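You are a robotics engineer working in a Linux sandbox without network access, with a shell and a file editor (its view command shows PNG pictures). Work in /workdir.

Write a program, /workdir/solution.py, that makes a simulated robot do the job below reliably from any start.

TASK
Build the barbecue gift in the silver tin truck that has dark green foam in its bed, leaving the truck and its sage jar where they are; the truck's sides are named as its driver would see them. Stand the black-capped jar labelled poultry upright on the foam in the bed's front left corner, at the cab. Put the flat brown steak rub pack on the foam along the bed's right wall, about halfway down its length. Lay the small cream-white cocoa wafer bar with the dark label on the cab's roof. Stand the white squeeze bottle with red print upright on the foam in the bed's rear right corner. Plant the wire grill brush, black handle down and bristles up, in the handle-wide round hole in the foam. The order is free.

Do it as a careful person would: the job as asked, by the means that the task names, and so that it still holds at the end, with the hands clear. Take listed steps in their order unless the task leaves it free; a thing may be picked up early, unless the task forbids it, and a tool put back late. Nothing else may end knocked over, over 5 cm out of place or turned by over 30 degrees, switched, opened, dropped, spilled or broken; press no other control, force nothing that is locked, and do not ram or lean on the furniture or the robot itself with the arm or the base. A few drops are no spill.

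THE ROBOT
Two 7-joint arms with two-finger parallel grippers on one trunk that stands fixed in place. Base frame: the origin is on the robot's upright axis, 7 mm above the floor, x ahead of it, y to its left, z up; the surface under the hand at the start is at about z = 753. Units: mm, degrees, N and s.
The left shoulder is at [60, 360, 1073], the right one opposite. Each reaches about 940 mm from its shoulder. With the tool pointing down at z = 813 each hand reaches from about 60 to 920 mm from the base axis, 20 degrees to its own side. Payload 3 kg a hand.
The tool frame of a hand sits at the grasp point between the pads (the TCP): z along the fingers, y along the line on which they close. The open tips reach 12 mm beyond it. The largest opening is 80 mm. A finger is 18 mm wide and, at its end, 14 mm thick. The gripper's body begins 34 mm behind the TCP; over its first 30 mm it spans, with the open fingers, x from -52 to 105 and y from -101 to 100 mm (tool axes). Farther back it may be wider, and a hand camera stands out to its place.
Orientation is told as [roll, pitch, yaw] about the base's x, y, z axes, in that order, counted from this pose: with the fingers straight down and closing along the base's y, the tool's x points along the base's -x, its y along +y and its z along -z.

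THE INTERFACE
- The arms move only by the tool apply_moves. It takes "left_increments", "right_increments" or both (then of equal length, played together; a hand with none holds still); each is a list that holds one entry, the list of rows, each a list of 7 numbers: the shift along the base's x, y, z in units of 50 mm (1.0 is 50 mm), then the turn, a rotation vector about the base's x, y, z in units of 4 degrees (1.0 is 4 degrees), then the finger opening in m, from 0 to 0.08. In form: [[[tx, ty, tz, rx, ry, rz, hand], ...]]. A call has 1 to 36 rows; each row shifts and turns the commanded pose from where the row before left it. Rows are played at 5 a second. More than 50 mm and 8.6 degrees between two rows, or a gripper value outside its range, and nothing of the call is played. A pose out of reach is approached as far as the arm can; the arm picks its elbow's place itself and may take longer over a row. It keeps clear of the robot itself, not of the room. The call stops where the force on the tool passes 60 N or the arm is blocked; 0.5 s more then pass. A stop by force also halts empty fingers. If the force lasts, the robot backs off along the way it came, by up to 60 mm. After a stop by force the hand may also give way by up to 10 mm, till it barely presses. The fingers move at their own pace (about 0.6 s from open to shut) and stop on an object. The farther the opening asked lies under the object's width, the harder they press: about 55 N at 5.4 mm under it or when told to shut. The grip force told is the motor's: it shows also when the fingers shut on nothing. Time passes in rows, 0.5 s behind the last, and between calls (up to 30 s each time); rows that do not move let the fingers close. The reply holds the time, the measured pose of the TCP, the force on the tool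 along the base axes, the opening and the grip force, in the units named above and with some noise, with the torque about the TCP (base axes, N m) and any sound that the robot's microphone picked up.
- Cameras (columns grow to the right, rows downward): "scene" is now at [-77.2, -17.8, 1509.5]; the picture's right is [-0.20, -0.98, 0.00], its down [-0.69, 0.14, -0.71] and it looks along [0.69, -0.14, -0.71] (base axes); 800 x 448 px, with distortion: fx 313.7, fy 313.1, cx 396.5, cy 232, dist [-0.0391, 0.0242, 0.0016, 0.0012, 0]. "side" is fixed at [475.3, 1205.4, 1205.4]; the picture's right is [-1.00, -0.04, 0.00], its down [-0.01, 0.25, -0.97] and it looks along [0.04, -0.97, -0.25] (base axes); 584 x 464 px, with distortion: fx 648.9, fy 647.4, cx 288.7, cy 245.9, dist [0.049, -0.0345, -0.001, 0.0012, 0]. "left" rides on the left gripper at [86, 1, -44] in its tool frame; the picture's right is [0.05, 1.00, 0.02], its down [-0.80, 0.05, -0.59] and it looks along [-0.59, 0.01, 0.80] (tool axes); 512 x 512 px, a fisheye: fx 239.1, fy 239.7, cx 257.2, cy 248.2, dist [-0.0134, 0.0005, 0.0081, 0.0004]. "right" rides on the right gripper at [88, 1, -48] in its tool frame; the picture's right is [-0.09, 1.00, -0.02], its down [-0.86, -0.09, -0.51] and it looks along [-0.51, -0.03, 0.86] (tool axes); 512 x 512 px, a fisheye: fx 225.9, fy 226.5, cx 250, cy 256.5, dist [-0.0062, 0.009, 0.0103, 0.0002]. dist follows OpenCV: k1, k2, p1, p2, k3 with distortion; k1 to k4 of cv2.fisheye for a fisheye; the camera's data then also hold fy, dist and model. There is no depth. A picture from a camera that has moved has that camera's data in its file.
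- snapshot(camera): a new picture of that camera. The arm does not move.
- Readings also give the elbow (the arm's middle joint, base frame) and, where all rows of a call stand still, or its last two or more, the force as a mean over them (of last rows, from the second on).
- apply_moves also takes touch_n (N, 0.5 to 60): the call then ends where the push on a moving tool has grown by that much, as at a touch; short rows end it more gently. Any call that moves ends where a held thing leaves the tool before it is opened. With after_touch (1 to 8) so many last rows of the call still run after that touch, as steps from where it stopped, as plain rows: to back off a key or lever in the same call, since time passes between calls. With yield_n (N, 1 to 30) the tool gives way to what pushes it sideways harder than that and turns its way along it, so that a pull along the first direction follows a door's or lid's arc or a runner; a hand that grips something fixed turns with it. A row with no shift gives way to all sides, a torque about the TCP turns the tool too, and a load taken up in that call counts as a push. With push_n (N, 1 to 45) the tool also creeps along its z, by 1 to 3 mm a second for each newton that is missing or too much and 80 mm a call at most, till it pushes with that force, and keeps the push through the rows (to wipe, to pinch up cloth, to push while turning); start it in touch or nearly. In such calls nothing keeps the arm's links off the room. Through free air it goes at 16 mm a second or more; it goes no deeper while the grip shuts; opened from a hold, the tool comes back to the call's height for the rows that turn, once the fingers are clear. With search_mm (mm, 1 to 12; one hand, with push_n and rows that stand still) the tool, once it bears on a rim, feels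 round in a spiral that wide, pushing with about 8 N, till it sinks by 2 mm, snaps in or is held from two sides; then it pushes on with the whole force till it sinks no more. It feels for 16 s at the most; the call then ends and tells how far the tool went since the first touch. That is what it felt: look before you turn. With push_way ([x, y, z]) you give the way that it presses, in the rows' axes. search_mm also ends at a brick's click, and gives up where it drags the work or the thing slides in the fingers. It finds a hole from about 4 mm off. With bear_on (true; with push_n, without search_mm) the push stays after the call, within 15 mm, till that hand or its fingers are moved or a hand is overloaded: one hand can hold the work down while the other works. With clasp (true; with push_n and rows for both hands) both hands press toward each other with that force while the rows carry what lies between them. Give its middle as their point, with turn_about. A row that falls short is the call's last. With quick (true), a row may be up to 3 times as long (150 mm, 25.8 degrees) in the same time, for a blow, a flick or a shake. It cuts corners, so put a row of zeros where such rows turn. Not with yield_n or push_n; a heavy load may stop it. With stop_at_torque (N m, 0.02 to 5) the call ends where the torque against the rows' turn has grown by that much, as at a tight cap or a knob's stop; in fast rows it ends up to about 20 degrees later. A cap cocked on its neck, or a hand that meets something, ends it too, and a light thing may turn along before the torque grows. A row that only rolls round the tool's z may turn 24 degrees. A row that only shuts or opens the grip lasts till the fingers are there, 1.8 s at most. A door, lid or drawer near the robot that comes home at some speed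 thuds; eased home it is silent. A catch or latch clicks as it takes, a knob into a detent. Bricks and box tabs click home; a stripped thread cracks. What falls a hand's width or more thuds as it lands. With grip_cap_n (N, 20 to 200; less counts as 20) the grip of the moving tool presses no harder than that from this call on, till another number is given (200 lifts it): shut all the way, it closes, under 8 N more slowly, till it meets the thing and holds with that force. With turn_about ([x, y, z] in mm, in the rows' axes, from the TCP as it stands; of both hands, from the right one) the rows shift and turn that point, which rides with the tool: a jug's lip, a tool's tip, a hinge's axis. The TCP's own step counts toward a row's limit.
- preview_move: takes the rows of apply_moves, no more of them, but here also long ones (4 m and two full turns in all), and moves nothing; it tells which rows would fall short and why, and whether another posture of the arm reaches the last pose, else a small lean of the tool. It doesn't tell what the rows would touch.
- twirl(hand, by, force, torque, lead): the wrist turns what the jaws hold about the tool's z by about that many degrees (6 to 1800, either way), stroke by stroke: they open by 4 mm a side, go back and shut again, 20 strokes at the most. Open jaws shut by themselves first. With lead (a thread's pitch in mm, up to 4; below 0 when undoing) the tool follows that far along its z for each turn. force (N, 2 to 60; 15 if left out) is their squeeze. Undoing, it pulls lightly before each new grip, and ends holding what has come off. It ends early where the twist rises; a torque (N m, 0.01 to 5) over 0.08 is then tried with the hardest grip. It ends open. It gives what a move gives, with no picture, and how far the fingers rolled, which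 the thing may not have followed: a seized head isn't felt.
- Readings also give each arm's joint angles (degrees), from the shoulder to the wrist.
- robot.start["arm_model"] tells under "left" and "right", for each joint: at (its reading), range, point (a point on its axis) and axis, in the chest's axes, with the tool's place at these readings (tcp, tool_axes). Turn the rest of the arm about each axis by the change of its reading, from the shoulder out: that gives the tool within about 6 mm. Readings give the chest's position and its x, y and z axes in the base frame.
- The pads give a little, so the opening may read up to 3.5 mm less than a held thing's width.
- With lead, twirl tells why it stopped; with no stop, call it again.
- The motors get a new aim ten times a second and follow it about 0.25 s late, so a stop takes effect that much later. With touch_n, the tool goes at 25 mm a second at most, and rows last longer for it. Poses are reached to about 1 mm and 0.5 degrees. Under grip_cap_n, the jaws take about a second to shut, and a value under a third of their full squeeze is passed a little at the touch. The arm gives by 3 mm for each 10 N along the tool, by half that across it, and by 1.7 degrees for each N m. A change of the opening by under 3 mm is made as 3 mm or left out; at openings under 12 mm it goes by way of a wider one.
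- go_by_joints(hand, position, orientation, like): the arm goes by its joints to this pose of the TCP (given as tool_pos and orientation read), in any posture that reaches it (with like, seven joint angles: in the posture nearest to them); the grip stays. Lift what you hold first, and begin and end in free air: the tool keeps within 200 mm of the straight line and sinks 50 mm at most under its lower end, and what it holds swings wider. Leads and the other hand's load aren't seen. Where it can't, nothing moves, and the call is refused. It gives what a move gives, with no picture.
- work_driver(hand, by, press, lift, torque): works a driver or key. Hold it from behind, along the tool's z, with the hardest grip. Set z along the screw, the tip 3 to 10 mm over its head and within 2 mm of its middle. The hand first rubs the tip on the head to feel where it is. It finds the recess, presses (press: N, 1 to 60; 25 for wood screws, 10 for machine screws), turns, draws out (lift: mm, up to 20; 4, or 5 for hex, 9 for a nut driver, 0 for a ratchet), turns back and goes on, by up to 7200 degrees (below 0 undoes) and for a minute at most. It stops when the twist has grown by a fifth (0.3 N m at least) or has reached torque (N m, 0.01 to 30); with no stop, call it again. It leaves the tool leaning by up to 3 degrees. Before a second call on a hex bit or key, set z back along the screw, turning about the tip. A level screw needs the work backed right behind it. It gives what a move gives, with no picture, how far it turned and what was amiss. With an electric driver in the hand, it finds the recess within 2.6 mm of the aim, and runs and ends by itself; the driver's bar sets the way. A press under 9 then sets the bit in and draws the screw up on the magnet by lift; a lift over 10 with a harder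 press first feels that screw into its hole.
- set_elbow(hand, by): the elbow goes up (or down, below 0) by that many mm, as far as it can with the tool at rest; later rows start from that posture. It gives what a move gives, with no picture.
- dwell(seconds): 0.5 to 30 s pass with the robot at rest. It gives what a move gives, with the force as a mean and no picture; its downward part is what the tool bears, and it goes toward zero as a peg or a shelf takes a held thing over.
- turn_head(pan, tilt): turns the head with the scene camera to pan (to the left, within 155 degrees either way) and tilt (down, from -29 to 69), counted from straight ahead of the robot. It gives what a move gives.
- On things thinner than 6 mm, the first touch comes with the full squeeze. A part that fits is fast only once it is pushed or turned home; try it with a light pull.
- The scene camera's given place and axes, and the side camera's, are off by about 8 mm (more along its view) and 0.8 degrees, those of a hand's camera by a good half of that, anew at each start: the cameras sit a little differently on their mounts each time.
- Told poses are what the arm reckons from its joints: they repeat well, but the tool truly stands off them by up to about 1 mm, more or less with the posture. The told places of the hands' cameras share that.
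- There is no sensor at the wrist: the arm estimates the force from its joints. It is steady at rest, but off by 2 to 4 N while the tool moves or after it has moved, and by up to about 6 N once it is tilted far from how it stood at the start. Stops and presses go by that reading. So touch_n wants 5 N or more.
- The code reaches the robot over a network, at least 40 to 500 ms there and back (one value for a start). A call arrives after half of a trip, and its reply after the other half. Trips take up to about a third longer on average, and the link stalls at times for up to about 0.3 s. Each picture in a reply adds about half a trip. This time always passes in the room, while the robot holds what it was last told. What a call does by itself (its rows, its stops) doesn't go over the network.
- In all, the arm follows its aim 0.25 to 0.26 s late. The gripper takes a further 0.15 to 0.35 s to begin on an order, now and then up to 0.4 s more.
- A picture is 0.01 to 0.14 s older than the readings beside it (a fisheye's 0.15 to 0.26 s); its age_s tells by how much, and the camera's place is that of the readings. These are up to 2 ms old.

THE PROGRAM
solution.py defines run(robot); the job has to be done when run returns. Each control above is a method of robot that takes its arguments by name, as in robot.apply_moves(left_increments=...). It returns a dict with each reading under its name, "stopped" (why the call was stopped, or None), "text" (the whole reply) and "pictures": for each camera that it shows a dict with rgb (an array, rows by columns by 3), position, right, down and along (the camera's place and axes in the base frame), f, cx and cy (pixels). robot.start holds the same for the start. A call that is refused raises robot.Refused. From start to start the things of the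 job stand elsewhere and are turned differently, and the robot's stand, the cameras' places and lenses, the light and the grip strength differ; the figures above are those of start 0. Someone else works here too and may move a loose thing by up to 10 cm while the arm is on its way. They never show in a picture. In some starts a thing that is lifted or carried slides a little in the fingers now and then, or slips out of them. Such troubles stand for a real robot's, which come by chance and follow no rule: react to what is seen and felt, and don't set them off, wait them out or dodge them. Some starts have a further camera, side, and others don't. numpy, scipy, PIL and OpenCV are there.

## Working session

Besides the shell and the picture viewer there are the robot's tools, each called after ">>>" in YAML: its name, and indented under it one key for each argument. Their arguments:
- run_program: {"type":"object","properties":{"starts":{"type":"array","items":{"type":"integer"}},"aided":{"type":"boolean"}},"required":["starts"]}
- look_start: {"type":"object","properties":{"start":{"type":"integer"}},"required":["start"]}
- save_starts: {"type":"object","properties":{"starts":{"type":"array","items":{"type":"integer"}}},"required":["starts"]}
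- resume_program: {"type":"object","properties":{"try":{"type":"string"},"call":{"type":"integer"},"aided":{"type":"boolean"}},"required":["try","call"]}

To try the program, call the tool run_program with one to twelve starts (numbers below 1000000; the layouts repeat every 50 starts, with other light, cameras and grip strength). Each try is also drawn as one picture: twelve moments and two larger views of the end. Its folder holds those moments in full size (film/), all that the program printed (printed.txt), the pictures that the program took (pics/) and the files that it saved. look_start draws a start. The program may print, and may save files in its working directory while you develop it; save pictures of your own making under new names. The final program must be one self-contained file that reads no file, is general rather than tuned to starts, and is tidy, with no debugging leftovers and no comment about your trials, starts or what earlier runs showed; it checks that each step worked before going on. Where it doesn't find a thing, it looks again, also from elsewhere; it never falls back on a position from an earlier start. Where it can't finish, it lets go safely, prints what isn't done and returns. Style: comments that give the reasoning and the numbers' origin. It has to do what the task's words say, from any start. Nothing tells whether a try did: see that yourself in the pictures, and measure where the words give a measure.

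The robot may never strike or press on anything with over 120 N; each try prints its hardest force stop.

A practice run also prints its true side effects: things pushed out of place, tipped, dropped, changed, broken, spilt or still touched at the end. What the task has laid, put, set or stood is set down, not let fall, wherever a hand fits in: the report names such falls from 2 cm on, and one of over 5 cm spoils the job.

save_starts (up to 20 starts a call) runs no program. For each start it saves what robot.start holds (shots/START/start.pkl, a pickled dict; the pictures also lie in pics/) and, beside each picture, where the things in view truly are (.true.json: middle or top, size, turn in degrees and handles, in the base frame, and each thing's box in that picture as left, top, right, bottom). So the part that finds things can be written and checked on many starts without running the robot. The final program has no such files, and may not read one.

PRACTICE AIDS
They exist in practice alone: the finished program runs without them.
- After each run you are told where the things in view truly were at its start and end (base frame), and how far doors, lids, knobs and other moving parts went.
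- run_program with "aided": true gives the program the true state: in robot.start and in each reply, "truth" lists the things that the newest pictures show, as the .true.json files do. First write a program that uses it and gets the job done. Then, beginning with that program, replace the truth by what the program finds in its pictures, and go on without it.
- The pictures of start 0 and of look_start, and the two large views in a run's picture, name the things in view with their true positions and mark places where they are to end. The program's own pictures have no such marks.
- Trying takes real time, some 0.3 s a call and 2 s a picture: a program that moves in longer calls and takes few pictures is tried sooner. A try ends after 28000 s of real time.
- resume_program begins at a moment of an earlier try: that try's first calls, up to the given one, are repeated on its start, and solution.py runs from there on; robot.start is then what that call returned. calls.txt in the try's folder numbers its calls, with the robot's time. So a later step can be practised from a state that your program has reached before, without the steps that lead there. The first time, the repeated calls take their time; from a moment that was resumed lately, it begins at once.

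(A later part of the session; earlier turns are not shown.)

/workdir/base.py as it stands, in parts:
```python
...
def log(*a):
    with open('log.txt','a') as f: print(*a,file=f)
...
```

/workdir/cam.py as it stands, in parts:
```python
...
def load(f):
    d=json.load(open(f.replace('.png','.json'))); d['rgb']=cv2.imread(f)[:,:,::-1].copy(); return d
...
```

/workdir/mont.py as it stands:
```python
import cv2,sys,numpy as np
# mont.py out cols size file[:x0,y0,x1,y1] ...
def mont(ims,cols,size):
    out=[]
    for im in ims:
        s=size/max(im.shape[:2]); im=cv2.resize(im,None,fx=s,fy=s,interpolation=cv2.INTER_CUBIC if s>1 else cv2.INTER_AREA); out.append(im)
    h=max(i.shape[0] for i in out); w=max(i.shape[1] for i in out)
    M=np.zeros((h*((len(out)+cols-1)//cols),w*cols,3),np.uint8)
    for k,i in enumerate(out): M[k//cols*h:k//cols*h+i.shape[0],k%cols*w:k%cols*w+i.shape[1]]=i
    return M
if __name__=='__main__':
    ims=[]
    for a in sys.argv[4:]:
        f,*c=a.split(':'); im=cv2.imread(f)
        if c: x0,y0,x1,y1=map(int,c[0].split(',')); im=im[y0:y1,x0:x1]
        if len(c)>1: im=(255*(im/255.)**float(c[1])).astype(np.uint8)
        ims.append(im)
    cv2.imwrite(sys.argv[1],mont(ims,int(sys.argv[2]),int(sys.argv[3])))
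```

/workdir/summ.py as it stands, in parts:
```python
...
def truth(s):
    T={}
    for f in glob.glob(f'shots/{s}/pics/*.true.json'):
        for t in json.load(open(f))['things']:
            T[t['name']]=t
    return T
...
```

>>> run_program:
  starts: [0]
  aided: true

```text
start 0: the program ran to its end; ended at 62 s after 51 calls; force stops 0; side effects: none; picture: runs/004_start0/film.png
truly, at the start (base frame, mm): poultry jar middle [681.0, 149.0, 800.0], turned -71.0 degrees; truck bed's front left corner top [848.0, 88.0, 796.0], turned 61.0 degrees; steak rub pack middle [596.0, -102.0, 801.0], turned -66.0 degrees; truck bed's right side top [894.0, 28.0, 801.0], turned 61.0 degrees; cocoa candy bar middle [405.0, 205.0, 759.0], turned -144.0 degrees; gift truck roof top [896.0, 118.0, 874.0], turned 61.0 degrees; squeeze bottle middle [691.0, -151.0, 838.0], turned 126.0 degrees; truck bed's rear right corner top [840.0, -39.0, 798.0], turned 61.0 degrees; grill brush middle [441.0, 19.0, 766.0], turned -84.0 degrees; round foam hole top [832.0, 54.0, 770.0], turned 61.0 degrees; nozzle tip cap middle [691.0, -151.0, 962.0], turned 126.0 degrees; cap tether middle [672.0, -145.0, 938.0]; nozzle cap middle [691.0, -151.0, 939.0], turned 126.0 degrees; jar cap middle [681.0, 149.0, 841.0], turned -71.0 degrees; jar cap middle [686.0, -349.0, 841.0], turned -93.0 degrees; garlic jar middle [686.0, -349.0, 800.0], turned -93.0 degrees
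truly, at the end (base frame, mm): poultry jar middle [681.0, 149.0, 800.0], turned -71.0 degrees; truck bed's front left corner top [848.0, 88.0, 796.0], turned 61.0 degrees; steak rub pack middle [596.0, -102.0, 801.0], turned -66.0 degrees; truck bed's right side top [894.0, 28.0, 801.0], turned 61.0 degrees; cocoa candy bar middle [405.0, 205.0, 759.0], turned -144.0 degrees; gift truck roof top [896.0, 118.0, 874.0], turned 61.0 degrees; squeeze bottle middle [691.0, -151.0, 838.0], turned 126.0 degrees; truck bed's rear right corner top [840.0, -39.0, 798.0], turned 61.0 degrees; grill brush middle [441.0, 19.0, 766.0], turned -84.0 degrees; round foam hole top [832.0, 54.0, 770.0], turned 61.0 degrees; nozzle tip cap middle [691.0, -151.0, 962.0], turned 126.0 degrees; cap tether middle [672.0, -145.0, 938.0]; nozzle cap middle [691.0, -151.0, 939.0], turned 126.0 degrees; jar cap middle [790.0, -18.0, 889.0], turned -121.0 degrees; jar cap middle [686.0, -349.0, 841.0], turned -93.0 degrees; sage jar middle [790.0, -18.0, 848.0], turned -121.0 degrees
truly, parts that move: gift truck rear left wheel turns from 0 (shut) to 360 (open) degrees: -0 at the start, -0 to -0 on the way, -0 at the end
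```

```bash
cd /workdir; R=$(ls -d runs/* | tail -1); ls $R $R/pics | grep -v json | tr '\n' ' '; cat $R/log.txt | cut -c1-150
```

```text
runs/004_start0: calls.txt film film.png log.txt pics printed.txt shots.pkl solution.py  runs/004_start0/pics: 000_left.png 000_right.png 000_scene.png 000_side.png 001_left.png 002_right.png 004_right.png 007_right.png 009_right.png 011_right.png 014_right.png 016_right.png 018_right.png 022_left.png 025_left.png 027_left.png 029_left.png 031_left.png 034_left.png 036_left.png 040_left.png 044_right.png 045_side.png 047_right.png 048_side.png 051_right.png 052_left.png 056_right.png 058_side.png 061_side.png move right [ 600 -250 1030] err [-0.6  0.4  0.5] 0.2 [7.9, 2.9, 3.7, 121.2, -0.4, 55.9, -88.4] [-0.3, 0.2, 0.4] 80.1 None 3.8
move right [ 600 -250 1030] err [-0.3  0.5  0.4] 0.1 [11.2, -5.1, 0.3, 140.2, -1.4, 19.9, -176.2] [-0.2, -0.1, 0.0] 80.1 None 7.3
move right [ 480 -300 1000] err [-0.3 -0.1 -0.5] 0.1 [33.4, -25.6, -29.0, 168.6, 4.3, 1.1, -205.9] [0.1, -0.2, 1.2] 80.1 None 8.8
move right [ 480 -330  830] err [0.4 0.4 0.2] 0.4 [87.2, -58.3, -108.1, 158.0, -152.6, 46.4, -78.5] [0.5, -0.6, 1.0] 80.1 None 12.3
move right [ 560 -330  830] err [-0.2  0.1  0.6] 0.4 [98.9, -65.2, -110.4, 149.1, -158.0, 60.7, -70.4] [-0.5, -0.9, 1.1] 80.1 None 13.3
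move right [ 560 -260  830] err [-0.2 -0.8 -1. ] 0.3 [100.8, -77.7, -116.9, 132.1, -153.2, 12.5, -119.2] [-0.1, -0.5, 1.1] 80.1 None 15.6
move right [ 460 -200  810] err [-0.8  0.   0.3] 0.3 [99.5, -75.0, -116.0, 151.8, -152.8, 35.5, -111.7] [1.1, -0.1, -0.4] 80.1 None 16.9
move right [ 500 -300 1050] err [-0.1  0.2  0.4] 0.4 [70.1, -59.4, -65.6, 153.7, -71.9, 46.1, -146.0] [-1.7, -0.8, 2.5] 80.1 None 19.2
move left [ 640  150 1020] err [-0.4 -0.2 -1.1] 0.2 [9.6, 14.7, 11.1, 107.4, -3.6, 58.1, -89.3] [0.3, 0.4, 1.3] 80.1 None 22.9
move left [ 640  150 1020] err [-0.3 -0.3  0.2] 0.3 [0.2, 7.5, 19.9, 124.2, -4.3, 28.9, -177.6] [0.0, 0.7, -2.0] 80.1 None 26.3
move left [739.  91. 973.] err [ 0.5 -0.   0.9] 0.4 [31.2, 32.1, -14.8, 115.1, -18.8, -22.6, -157.8] [1.0, 2.3, -3.9] 80.1 None 28.1
move left [823.  58. 943.] err [-0.2  0.3 -0.7] 0.4 [11.4, 45.3, 11.7, 84.3, -20.5, 16.7, -167.0] [0.7, 1.2, -2.7] 80.1 None 29.5
move left [878.  36. 943.] err [-0.4 -0.1  0.4] 0.2 [13.8, 57.2, 10.1, 67.3, -21.7, 11.7, -166.2] [1.1, 1.4, -4.3] 80.1 None 30.7
move left [520  30 860] err [ 1.  -0.8  0.8] 0.5 [37.4, 19.6, -4.6, 135.3, -27.3, 5.6, -141.5] [1.2, -1.0, -0.4] 80.1 None 33.4
move left [540  30 830] err [-0.2  0.7 -0.7] 0.4 [14.7, 35.2, 5.3, 129.9, -55.5, -27.2, -163.1] [1.3, 0.6, -3.1] 80.1 None 35.6
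move left [540 200 900] err [-0.8 -0.6  0.4] 0.3 [29.9, 13.4, -16.0, 155.7, -15.5, -29.7, -169.5] [1.3, 0.3, -3.7] 80.1 None 37.4
move left [570 190 810] err [-22.2   7.2  68.8] 4.0 [6.1, 18.8, 11.6, 153.7, 0.0, -33.0, -185.9] [0.4, 1.2, -2.9] 80.1 None 38.8
move left [ 600  150 1100] err [ 0.7 -0.1  0.5] 0.3 [34.6, 4.5, -13.9, 108.6, 1.5, 67.0, -159.7] [1.2, 0.4, 0.1] 80.1 None 41.0
move right [ 600 -150 1050] err [ -9.5 -11.9   0.4] 7.1 [104.3, -98.7, -88.9, 134.0, -67.3, 34.7, -208.8] [0.3, -0.2, 0.2] 80.1 None 43.8
move left [ 600   50 1100] err [-0.4 -0.6 -0.4] 0.1 [47.7, 12.7, -19.6, 98.6, 4.5, 69.6, -63.0] [0.5, -0.4, 0.2] 80.1 None 47.1
move left [ 600   50 1100] err [-0.3  0.7  0.8] 0.1 [47.6, 12.5, -19.6, 98.6, 4.5, 69.7, -63.3] [0.7, -0.6, 0.0] 30.0 None 48.9
move left [ 600   50 1100] err [-0.5 -0.5 -0.9] 0.2 [52.4, 13.0, -24.7, 98.8, 5.6, 69.3, 26.3] [0.6, -0.9, 0.6] 30.0 None 52.2
move left [ 600   50 1100] err [ 0.5 -0.5 -0.1] 0.3 [59.9, 14.3, -33.3, 98.3, 8.1, 70.1, 94.4] [0.7, 0.0, -0.3] 30.0 None 54.8
move left [ 480  700 1100] err [-0.4  1.6 -0.2] 0.4 [52.3, -28.7, -81.0, 115.3, -29.7, 72.3, -17.8] [0.3, -1.6, 0.8] 30.0 None 58.8
move left [ 480  700 1100] err [-0.1  0.2  0.2] 0.7 [38.8, -9.1, -74.7, 116.6, -9.8, 66.5, 58.8] [-0.7, -0.6, 0.2] 30.0 None 62.1
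```

```bash
cd /workdir; mkdir -p src; cat > src/a_camera.py <<'E'
import itertools

import cv2
import numpy as np
from scipy import ndimage, optimize
from scipy.spatial.transform import Rotation

UP = np.array([0.0, 0.0, 1.0])
TOOL_DOWN = np.diag([-1.0, 1.0, -1.0])      # the tool's axes at orientation [0, 0, 0]


# ----------------------------------------------------------------------------------------------
# Poses (4 x 4 matrices; mm and degrees throughout)
# ----------------------------------------------------------------------------------------------

def turn(axis, angle):
    return Rotation.from_euler(axis, angle, degrees=True).as_matrix()


def pose(axes=np.eye(3), place=(0, 0, 0)):
    result = np.eye(4)
    result[:3, :3], result[:3, 3] = axes, place
    return result


def nudge(six):
    """The pose made of a shift and a rotation vector."""
    return pose(Rotation.from_rotvec(six[3:], degrees=True).as_matrix(), six[:3])


def shifted(frame, by):
    return pose(frame[:3, :3], frame[:3, 3] + by)


def apply(frame, points):
    return np.asarray(points, float) @ frame[:3, :3].T + frame[:3, 3]


def inverse(frame):
    return pose(frame[:3, :3].T, -frame[:3, :3].T @ frame[:3, 3])


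def unit(vectors):
    return vectors / (np.linalg.norm(vectors, axis=-1, keepdims=True) + 1e-12)


def heading(vector):
    return np.degrees(np.arctan2(vector[1], vector[0]))


def angle_between(a, b):
    return np.degrees(np.arccos(np.clip(unit(a) @ unit(b), -1, 1)))


# ----------------------------------------------------------------------------------------------
# Cameras
# ----------------------------------------------------------------------------------------------

class View:
    """A picture of a hand's fisheye camera, with the tool's pose when it was taken."""

    def __init__(self, picture, tool, opening, mount):
        self.rgb, self.tool, self.opening, self.mount = picture["rgb"], tool, opening, mount
        axes = Rotation.from_matrix(np.array([picture[k] for k in ("right", "down", "along")]).T)
        self.told = pose(axes.as_matrix(), picture["position"])
        self.focal = np.array([picture["f"], picture["fy"]])
        self.centre = np.array([picture["cx"], picture["cy"]])
        self.angles = np.linspace(0, 1.6, 400)
        self.radii = self.angles * np.polyval([*picture["dist"][::-1], 1], self.angles ** 2)

    @property
    def camera(self):
        return self.told @ self.mount.error

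    def project(self, points):
        local = apply(inverse(self.camera), points)
        off_axis = np.hypot(local[..., 0], local[..., 1]) + 1e-9
        radius = np.interp(np.arctan2(off_axis, local[..., 2]), self.angles, self.radii)
        return local[..., :2] * (radius / off_axis)[..., None] * self.focal + self.centre

    def local_rays(self, pixels):
        flat = (np.asarray(pixels, float) - self.centre) / self.focal
        angle = np.interp(np.linalg.norm(flat, axis=-1), self.radii, self.angles)[..., None]
        return np.concatenate([unit(flat) * np.sin(angle), np.cos(angle)], -1)

    def rays(self, pixels):
        return self.local_rays(pixels) @ self.camera[:3, :3].T


class Mount:
    """How a hand's camera truly sits, as a correction to its told pose."""

    def __init__(self):
        self.error = np.eye(4)

    def calibrate(self, views):
        sift = cv2.SIFT_create(contrastThreshold=0.015)
        features = []
        for view in views:
            grey = cv2.cvtColor(view.rgb, cv2.COLOR_RGB2GRAY)
            grey = (255 * (grey / 255) ** 0.7).astype(np.uint8)
            keys, descriptors = sift.detectAndCompute(grey, None)
            features.append((view.local_rays(np.array([k.pt for k in keys]) - 0.25), descriptors))
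        pairs = []
        for i, j in itertools.combinations(range(len(views)), 2):
            if np.linalg.norm(views[i].told[:3, 3] - views[j].told[:3, 3]) < 30:
                continue
            for best, second in cv2.BFMatcher().knnMatch(features[i][1], features[j][1], k=2):
                if best.distance < 0.75 * second.distance:
                    pairs.append((i, j, features[i][0][best.queryIdx], features[j][0][best.trainIdx]))
        first, second, ray_a, ray_b = (np.array(column) for column in zip(*pairs))
        told = np.array([view.told for view in views])

        def misses(six):
            cameras = told @ nudge(six)
            a = np.einsum("nij,nj->ni", cameras[first, :3, :3], ray_a)
            b = np.einsum("nij,nj->ni", cameras[second, :3, :3], ray_b)
            base = cameras[second, :3, 3] - cameras[first, :3, 3]
            normal = np.cross(a, b)
            size = (normal ** 2).sum(1) + 1e-12
            far_a = (np.cross(base, b) * normal).sum(1) / size
            far_b = (np.cross(base, a) * normal).sum(1) / size
            gap = (base * normal).sum(1) / np.sqrt(size)
            return gap / np.hypot(far_a, far_b) * views[0].focal[0], np.minimum(far_a, far_b) > 110

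        six, spread = np.zeros(6), np.array([5, 5, 5, 0.5, 0.5, 0.5])
        for gate in (10, 3, 1.2):
            miss, ahead = misses(six)
            keep = ahead & (np.abs(miss) < gate)
            r = optimize.least_squares(lambda x: np.r_[misses(x)[0][keep], 0.3 * x / spread], six,
                                         loss="soft_l1", f_scale=gate / 5)
            six = r.x
        self.error = nudge(six)
        self.info=(keep.sum(), np.std(misses(six)[0][keep]).round(2), six.round(2), (0.3*np.sqrt(np.diag(np.linalg.inv(r.jac.T@r.jac)))).round(2))
E
cat > t1.py <<'E'
import sys,pickle,time; sys.path.insert(0,'src')
from a_camera import *
S=pickle.load(open('runs/004_start0/shots.pkl','rb'))
M={'left':Mount(),'right':Mount()}
V=[View(s['pic'],pose(s[s['cam']][1],s[s['cam']][0]),80,M[s['cam']]) if s['cam'] in M else None for s in S]
def ortho(v,F,xr,yr,s=3,gam=1,grid=20):
    xs=np.arange(xr[0],xr[1],1/s); ys=np.arange(yr[1],yr[0],-1/s); X,Y=np.meshgrid(xs,ys)
    uv=v.project(apply(F,np.stack([X,Y,0*X],-1))).astype(np.float32)
    im=cv2.remap(v.rgb,uv[...,0],uv[...,1],cv2.INTER_CUBIC)[:,:,::-1]; im=(255*(im/255.)**gam).astype(np.uint8).copy()
    if grid:
        for x in range(int(np.ceil(xr[0]/grid))*grid,xr[1],grid):
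            cv2.putText(im,str(x),(int((x-xr[0])*s)-8,12),0,0.35,(0,200,0),1)
            for y in range(int(np.ceil(yr[0]/grid))*grid,yr[1],grid):
                cv2.circle(im,(int((x-xr[0])*s),int((yr[1]-y)*s)),1,(0,200,0),-1)
                cv2.putText(im,str(y),(0,int((yr[1]-y)*s)+4),0,0.35,(0,200,0),1)
    return im
if __name__=='__main__':
    for i,s in enumerate(S): print(i,s['cam'],s['tag'],end='; ')
    print()
    for h,ids in [('left',[0,9,10,11,12,13]),('left',[0,9,10,12]),('left',[0,9,10,11,12,13,14,15,16]),('right',[1,2,3,4]),('right',[1,2,3,4,5,6,7,8])]:
        t=time.time();M[h].calibrate([V[i] for i in ids]); print(h,ids,M[h].info,time.time()-t)
E
python3 t1.py
```

```text
0 left ; 1 right ; 2 right ; 3 right ; 4 right ; 5 right jars; 6 right jars; 7 right bottle; 8 right pack; 9 left ; 10 left ; 11 left ; 12 left ; 13 left ; 14 left brush; 15 left pack edge; 16 left jar; 17 right hand; 18 side ; 19 right hand; 20 side ; 21 right hand; 22 left ; 23 right hand; 24 side hand; 25 side hand; 
left [0, 9, 10, 11, 12, 13] (np.int64(562), np.float64(0.46), array([-4.92,  2.06,  4.8 , -0.31,  0.24, -0.57]), array([0.21, 0.23, 0.34, 0.04, 0.03, 0.02])) 0.7077858448028564
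left [0, 9, 10, 12] (np.int64(138), np.float64(0.46), array([-3.55, -0.27, 11.38,  0.  ,  0.2 , -0.65]), array([0.4 , 0.84, 1.01, 0.05, 0.04, 0.04])) 0.34113121032714844
left [0, 9, 10, 11, 12, 13, 14, 15, 16] (np.int64(695), np.float64(0.51), array([-4.31,  0.37,  6.18, -0.16,  0.23, -0.58]), array([0.2 , 0.17, 0.31, 0.03, 0.03, 0.02])) 0.9731717109680176
right [1, 2, 3, 4] (np.int64(456), np.float64(0.4), array([ 2.23, -0.96,  6.49,  0.05,  0.26,  0.16]), array([0.22, 0.23, 0.57, 0.03, 0.03, 0.09])) 0.2886617183685303
right [1, 2, 3, 4, 5, 6, 7, 8] (np.int64(681), np.float64(0.45), array([ 2.23, -1.38,  7.69,  0.04,  0.22,  0.29]), array([0.17, 0.15, 0.31, 0.02, 0.02, 0.04])) 0.684030294418335
```

```bash
cd /workdir; cat > t2.py <<'E'
from t1 import *
from mont import mont
M['left'].calibrate([V[i] for i in [0,9,10,11,12,13,14,15,16]]);M['right'].calibrate([V[i] for i in range(1,9)])
def facing(v,p):
    d=np.array(p,float)-v.camera[:3,3]; d[2]=0; d=unit(d); x=np.cross(d,UP); return pose(np.array([x,UP,np.cross(x,UP)]).T,p)
def vert(p,yaw):
    x=turn('z',yaw)[:,0]; return pose(np.array([x,UP,np.cross(x,UP)]).T,p)
if __name__=='__main__':
    a=[ortho(V[7],facing(V[7],[691,-151,753]),(-45,45),(-15,230),3),ortho(V[8],facing(V[8],[691,-151,753]),(-45,45),(-15,230),3),ortho(V[15],facing(V[15],[691,-151,753]),(-45,45),(-15,230),3),
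     ortho(V[8],vert([596,-102,753],-66),(-30,30),(-12.5,110),6,grid=10),ortho(V[15],vert([596-8,-102+18,753],-156),(-25,25),(-12.5,110),6,grid=10)]
    b=[ortho(V[14],pose(turn('z',6),[441,19,765]),(-20,190),(-25,25),4.5,.6,10), ortho(V[16],pose(turn('z',-144),[405,205,763]),(-50,50),(-25,25),4.5,grid=10)]
    a=np.hstack(a);b=np.hstack(b); b=np.pad(b,((0,0),(0,a.shape[1]-b.shape[1]),(0,0)))
    cv2.imwrite('v/a.png',np.vstack([a,b]))
    T=lambda i:pose(S[i]['left'][1],S[i]['left'][0])
    xz=pose(np.array([[1,0,0],[0,0,-1],[0,1,0]]).T);yz=pose(np.array([[0,1,0],[0,0,-1],[-1,0,0]]).T)
    import cam
    def o2(i,F,xr): return cam.ortho(S[i]['pic'],F[:3,3],F[:3,0],F[:3,1],xr,(-30,170),3,.7,20)
    c=np.hstack([o2(24,T(24)@xz,(-110,130)),o2(25,T(25)@yz,(-120,120))])
    d=np.hstack([cv2.resize(V[14].rgb[290:450,30:190,::-1],(480,480),interpolation=cv2.INTER_CUBIC),cv2.resize(V[22].rgb[290:490,140:340,::-1],(480,480),interpolation=cv2.INTER_CUBIC),cv2.resize(V[17].rgb[:,:,::-1],(480,480))])
    cv2.imwrite('v/b.png',np.vstack([c,d]))
E
python3 t2.py
```

```text
(no output)
```

View /workdir/v/a.png

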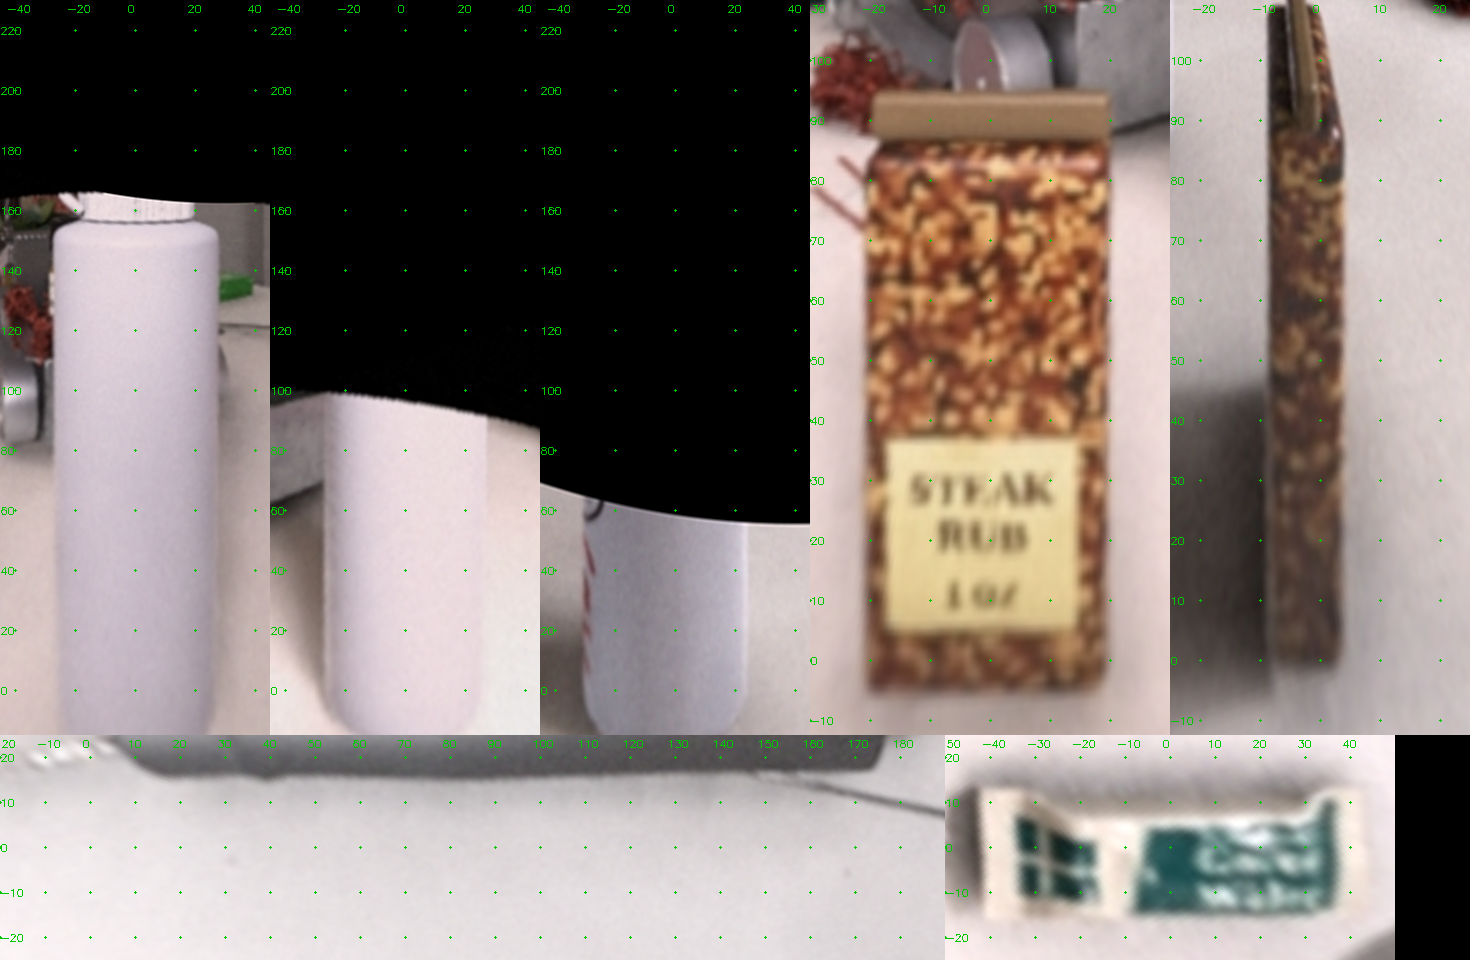

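View /workdir/v/b.png

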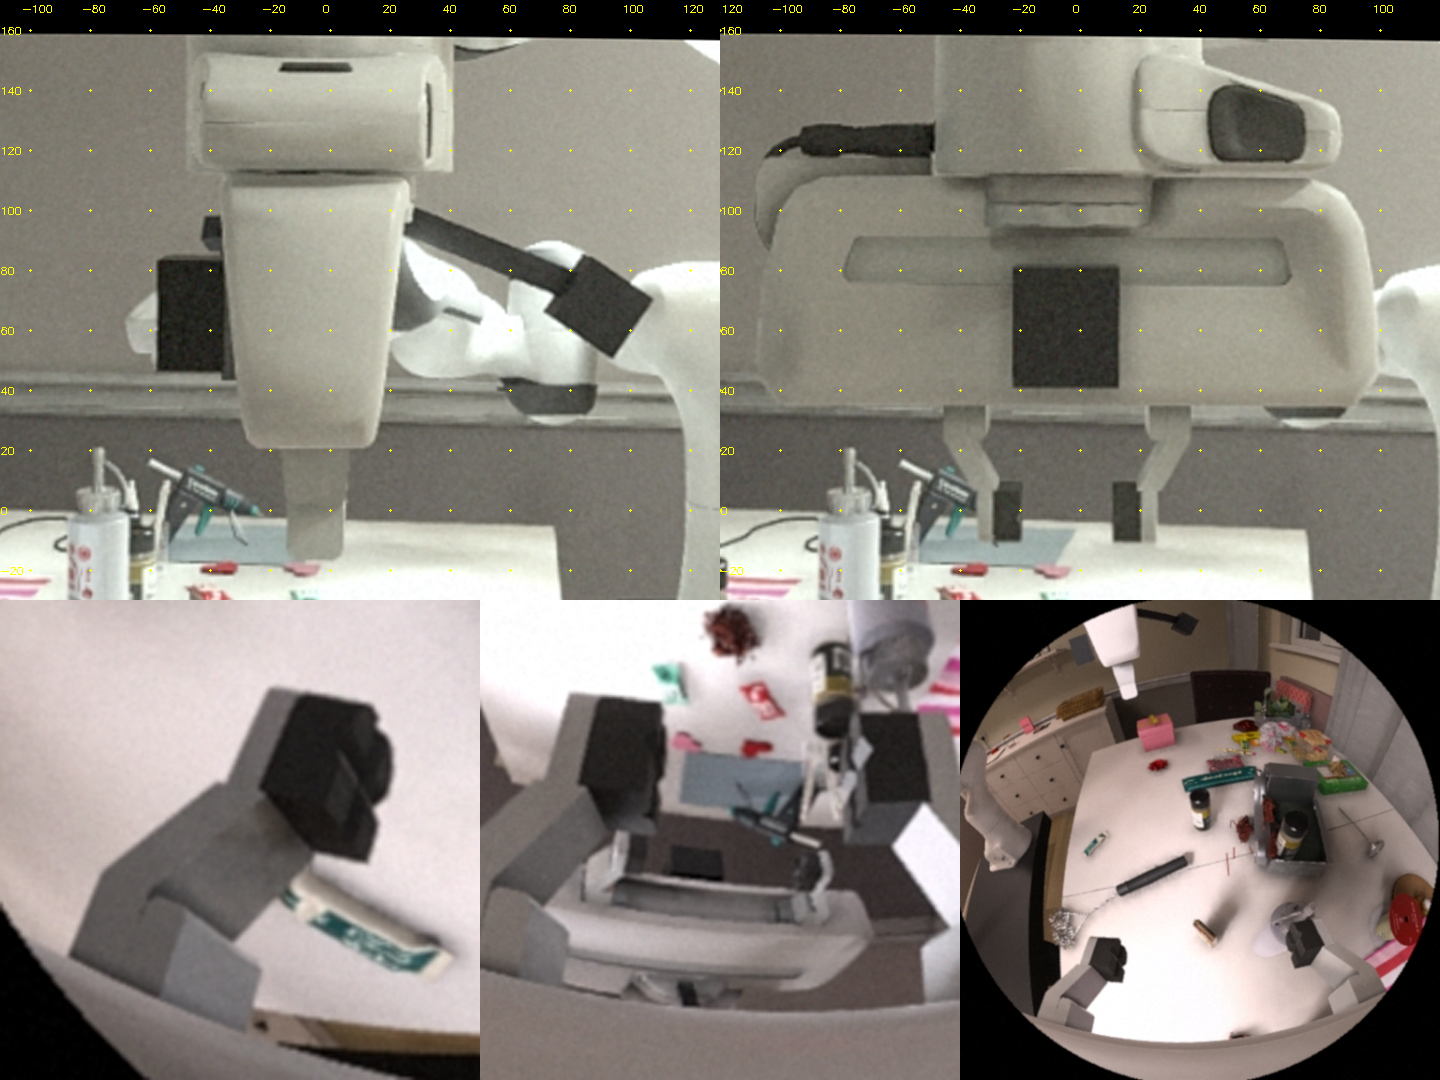

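```bash
cd /workdir; cat > t3.py <<'E'
from t2 import *
a=np.vstack([ortho(V[14],pose(turn('z',6),[441,19,765]),(-190,190),(-50,95),3,.6,20),ortho(V[17],pose(turn('z',6),[441,19,765]),(-190,190),(-60,95),3,.6,20),ortho(V[14],pose(turn('z',6),[441,19,765]),(0,190),(5,55),6,.5,10)])
b=mont([V[i].rgb[y:y+200,x:x+200,::-1] for i,x,y in [(6,150,60),(5,180,30),(16,170,130)]],1,400)
cv2.imwrite('v/a.png',np.hstack([a,b[:a.shape[0]]]))
E
python3 t3.py
cat > src/c_arm.py <<'E'
from a_camera import *
# ----------------------------------------------------------------------------------------------
# Kinematics
# ----------------------------------------------------------------------------------------------

class Chain:
    """One arm's joints, from robot.start["arm_model"]. Works on many postures at once."""

    def __init__(self, start, side):
        model = start["arm_model"][side]
        chest = pose(np.array(start["chest axes"]).T, start["chest position"])
        self.home = np.array(model["at"])
        self.low, self.high = np.array(model["range"]).T
        self.points = apply(chest, model["point"])
        self.axes = unit(np.array(model["axis"]) @ chest[:3, :3].T)
        self.tool = chest @ pose(np.array(model["tool_axes"]).T, model["tcp"])
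        self.shoulder = self.points[1]

    def forward(self, postures):
        """The tool's pose, and a point and the direction of each joint's axis."""
        count = len(postures)
        frame = np.tile(np.eye(4), (count, 1, 1))
        points, axes = np.empty((count, 7, 3)), np.empty((count, 7, 3))
        for k, (point, axis) in enumerate(zip(self.points, self.axes)):
            points[:, k] = frame[:, :3, :3] @ point + frame[:, :3, 3]
            axes[:, k] = frame[:, :3, :3] @ axis
            angle = np.radians(postures[:, k] - self.home[k])[:, None, None]
            cross = np.cross(np.eye(3), axis)
            step = np.tile(np.eye(4), (count, 1, 1))
            step[:, :3, :3] += np.sin(angle) * cross + (1 - np.cos(angle)) * (cross @ cross)
            step[:, :3, 3] = point - step[:, :3, :3] @ point
            frame = frame @ step
        return frame @ self.tool, points, axes

    def solve(self, goals, seeds, rounds=60, margin=4.0):
        """Damped least squares from each seed. Gives the postures and which of them arrived."""
        postures = np.array(seeds, float)
        for _ in range(rounds):
            tool, points, axes = self.forward(postures)
            # 200 mm, the hand's length, weighs as much as one radian.
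            shift = (goals[..., :3, 3] - tool[:, :3, 3]) / 200
            twist = Rotation.from_matrix(goals[..., :3, :3] @ tool[:, :3, :3].transpose(0, 2, 1))
            error = np.hstack([shift, twist.as_rotvec()])
            size = np.linalg.norm(error, axis=1)
            if size.max() < 1e-3:
                break
            error *= np.minimum(1, 0.5 / (size + 1e-9))[:, None]
            effect = np.concatenate([np.cross(axes, tool[:, None, :3, 3] - points) / 200, axes], 2)
            for _ in range(2):      # the second pass leaves out the joints that are at a limit
                normal = effect.transpose(0, 2, 1) @ effect + 0.003 * np.eye(6)
                step = np.degrees((effect @ np.linalg.solve(normal, error[..., None]))[..., 0])
                free = (postures + step > self.low + margin) & (postures + step < self.high - margin)
                effect = effect * free[..., None]
            postures = np.clip(postures + step, self.low + margin, self.high - margin)
        return postures, size < 4e-3

    def slack(self, postures):
        return np.minimum(postures - self.low, self.high - postures).min(1)
E
cat > t4.py <<'E'
import sys,pickle,time,re; sys.path.insert(0,'src')
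from c_arm import *
from summ import truth
st=pickle.load(open('shots/0/start.pkl','rb'))
C={h:Chain(st,h) for h in ('left','right')}
for l in list(open('runs/004_start0/log.txt'))[::3]:
    g=re.findall(r'\[([^\]]*)\]',l); h=l.split()[1]
    p=np.array(g[0].split(),float)+np.array(g[1].split(),float); q=np.array(eval(g[2]))
    print(h,(C[h].forward(q[None])[0][0,:3,3]-p).round(1),end=' ')
print()
def tool(az,tilt,roll,p): return pose(turn('z',az)@turn('y',-tilt)@turn('z',roll)@TOOL_DOWN,p)
rng=np.random.default_rng(0); c=C['left']
seeds=np.array([[a+20,40,-a,110,b,20,-180+d] for a in (-60,0,60) for b,d in ((0,0),(-90,70),(-150,140),(150,220),(90,280))],float)
def best(T):
    q,ok=c.solve(T,seeds)
    return '%2d'%c.slack(q[ok]).max() if ok.any() else '--'
t=time.time()
for s in range(20):
    T=truth(s); h=T['round foam hole']; F=pose(turn('z',h['yaw']),np.array(h['top'])-[0,0,17]); az=h['yaw']-90
    o=[]
    for p,tilts in [((-5,-68,126),(15,25,35,45)),((87,-26,136),(0,15,25,35)),((38,2,138),(0,15,25)),((-78,-51,188),(62,70)),((0,0,167),(73,80,90))]:
        o.append(' '.join(best(tool(az,ti,180,apply(F,p))) for ti in tilts))
    print(s,' | '.join(o))
print(time.time()-t)
E
python3 t4.py
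```

```text
right [ 0.2 -0.5  0. ] right [-0.  -0.1 -0.1] right [ 0.2 -0.1  0.4] left [-0.1 -0.8  0.3] left [ 0.5 -0.5  1. ] left [-0.3  0.2 -0. ] right [-0.1  0.1  0.6] left [ 0.1 -0.4  0.3] left [ 0.1 -0.3 -0.4] 
0 -- -- 25 28 | -- -- 25 29 | -- 27 33 | 33 18 |  5 --  8
1 37 43 46 41 | 36 44 47 48 | 42 51 54 | 42 20 | -- --  4
2 31 38 41 39 | -- 34 38 45 | 35 45 48 | 37 13 | -- --  4
3 36 43 45 36 | 31 35 42 46 | 38 41 47 | 25  6 | -- --  5
4 37 43 46 41 | 33 42 42 46 | 39 47 53 | 35 14 | -- --  4
5 27 36 40 38 | -- 31 38 43 | 33 43 42 | 37 12 | -- --  4
6 -- 29 34 34 | -- 24 33 35 | -- 32 39 | 38 12 | -- --  5
7 33 41 43 40 | 32 42 46 48 | 41 48 53 | 42 22 | -- --  6
8 40 45 46 34 | 33 42 46 44 | 42 43 48 | 25  7 | -- --  5
9 31 37 40 39 | -- 31 37 41 | 32 37 39 | 35 12 | -- --  4
10 37 43 46 35 | 35 38 44 46 | 42 45 50 | 22  5 | -- --  4
11 28 35 39 37 | -- 32 35 36 | 31 39 43 | 35 10 | -- --  4
12 36 41 46 36 | 33 36 43 47 | 39 43 49 | 23  5 | -- --  5
13 38 43 46 41 | 29 39 42 43 | 39 45 48 | 29  8 | -- --  4
14 31 38 41 39 | -- 31 38 44 | 33 40 41 | 36 12 | -- --  4
15 -- 30 36 36 | -- 38 43 46 | 29 45 49 | 41 34 |  4 --  4
16 38 43 46 41 | 34 36 42 47 | 41 42 47 | 34 13 | -- --  4
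17 37 43 45 35 | 32 35 41 46 | 38 40 45 | 24  5 | -- --  6
18 -- 33 37 38 | -- 37 42 43 | 34 44 48 | 40 23 | -- --  5
19 40 46 46 40 | 39 43 45 45 | 44 50 51 | 17 -- | -- --  5
8.780113935470581
```

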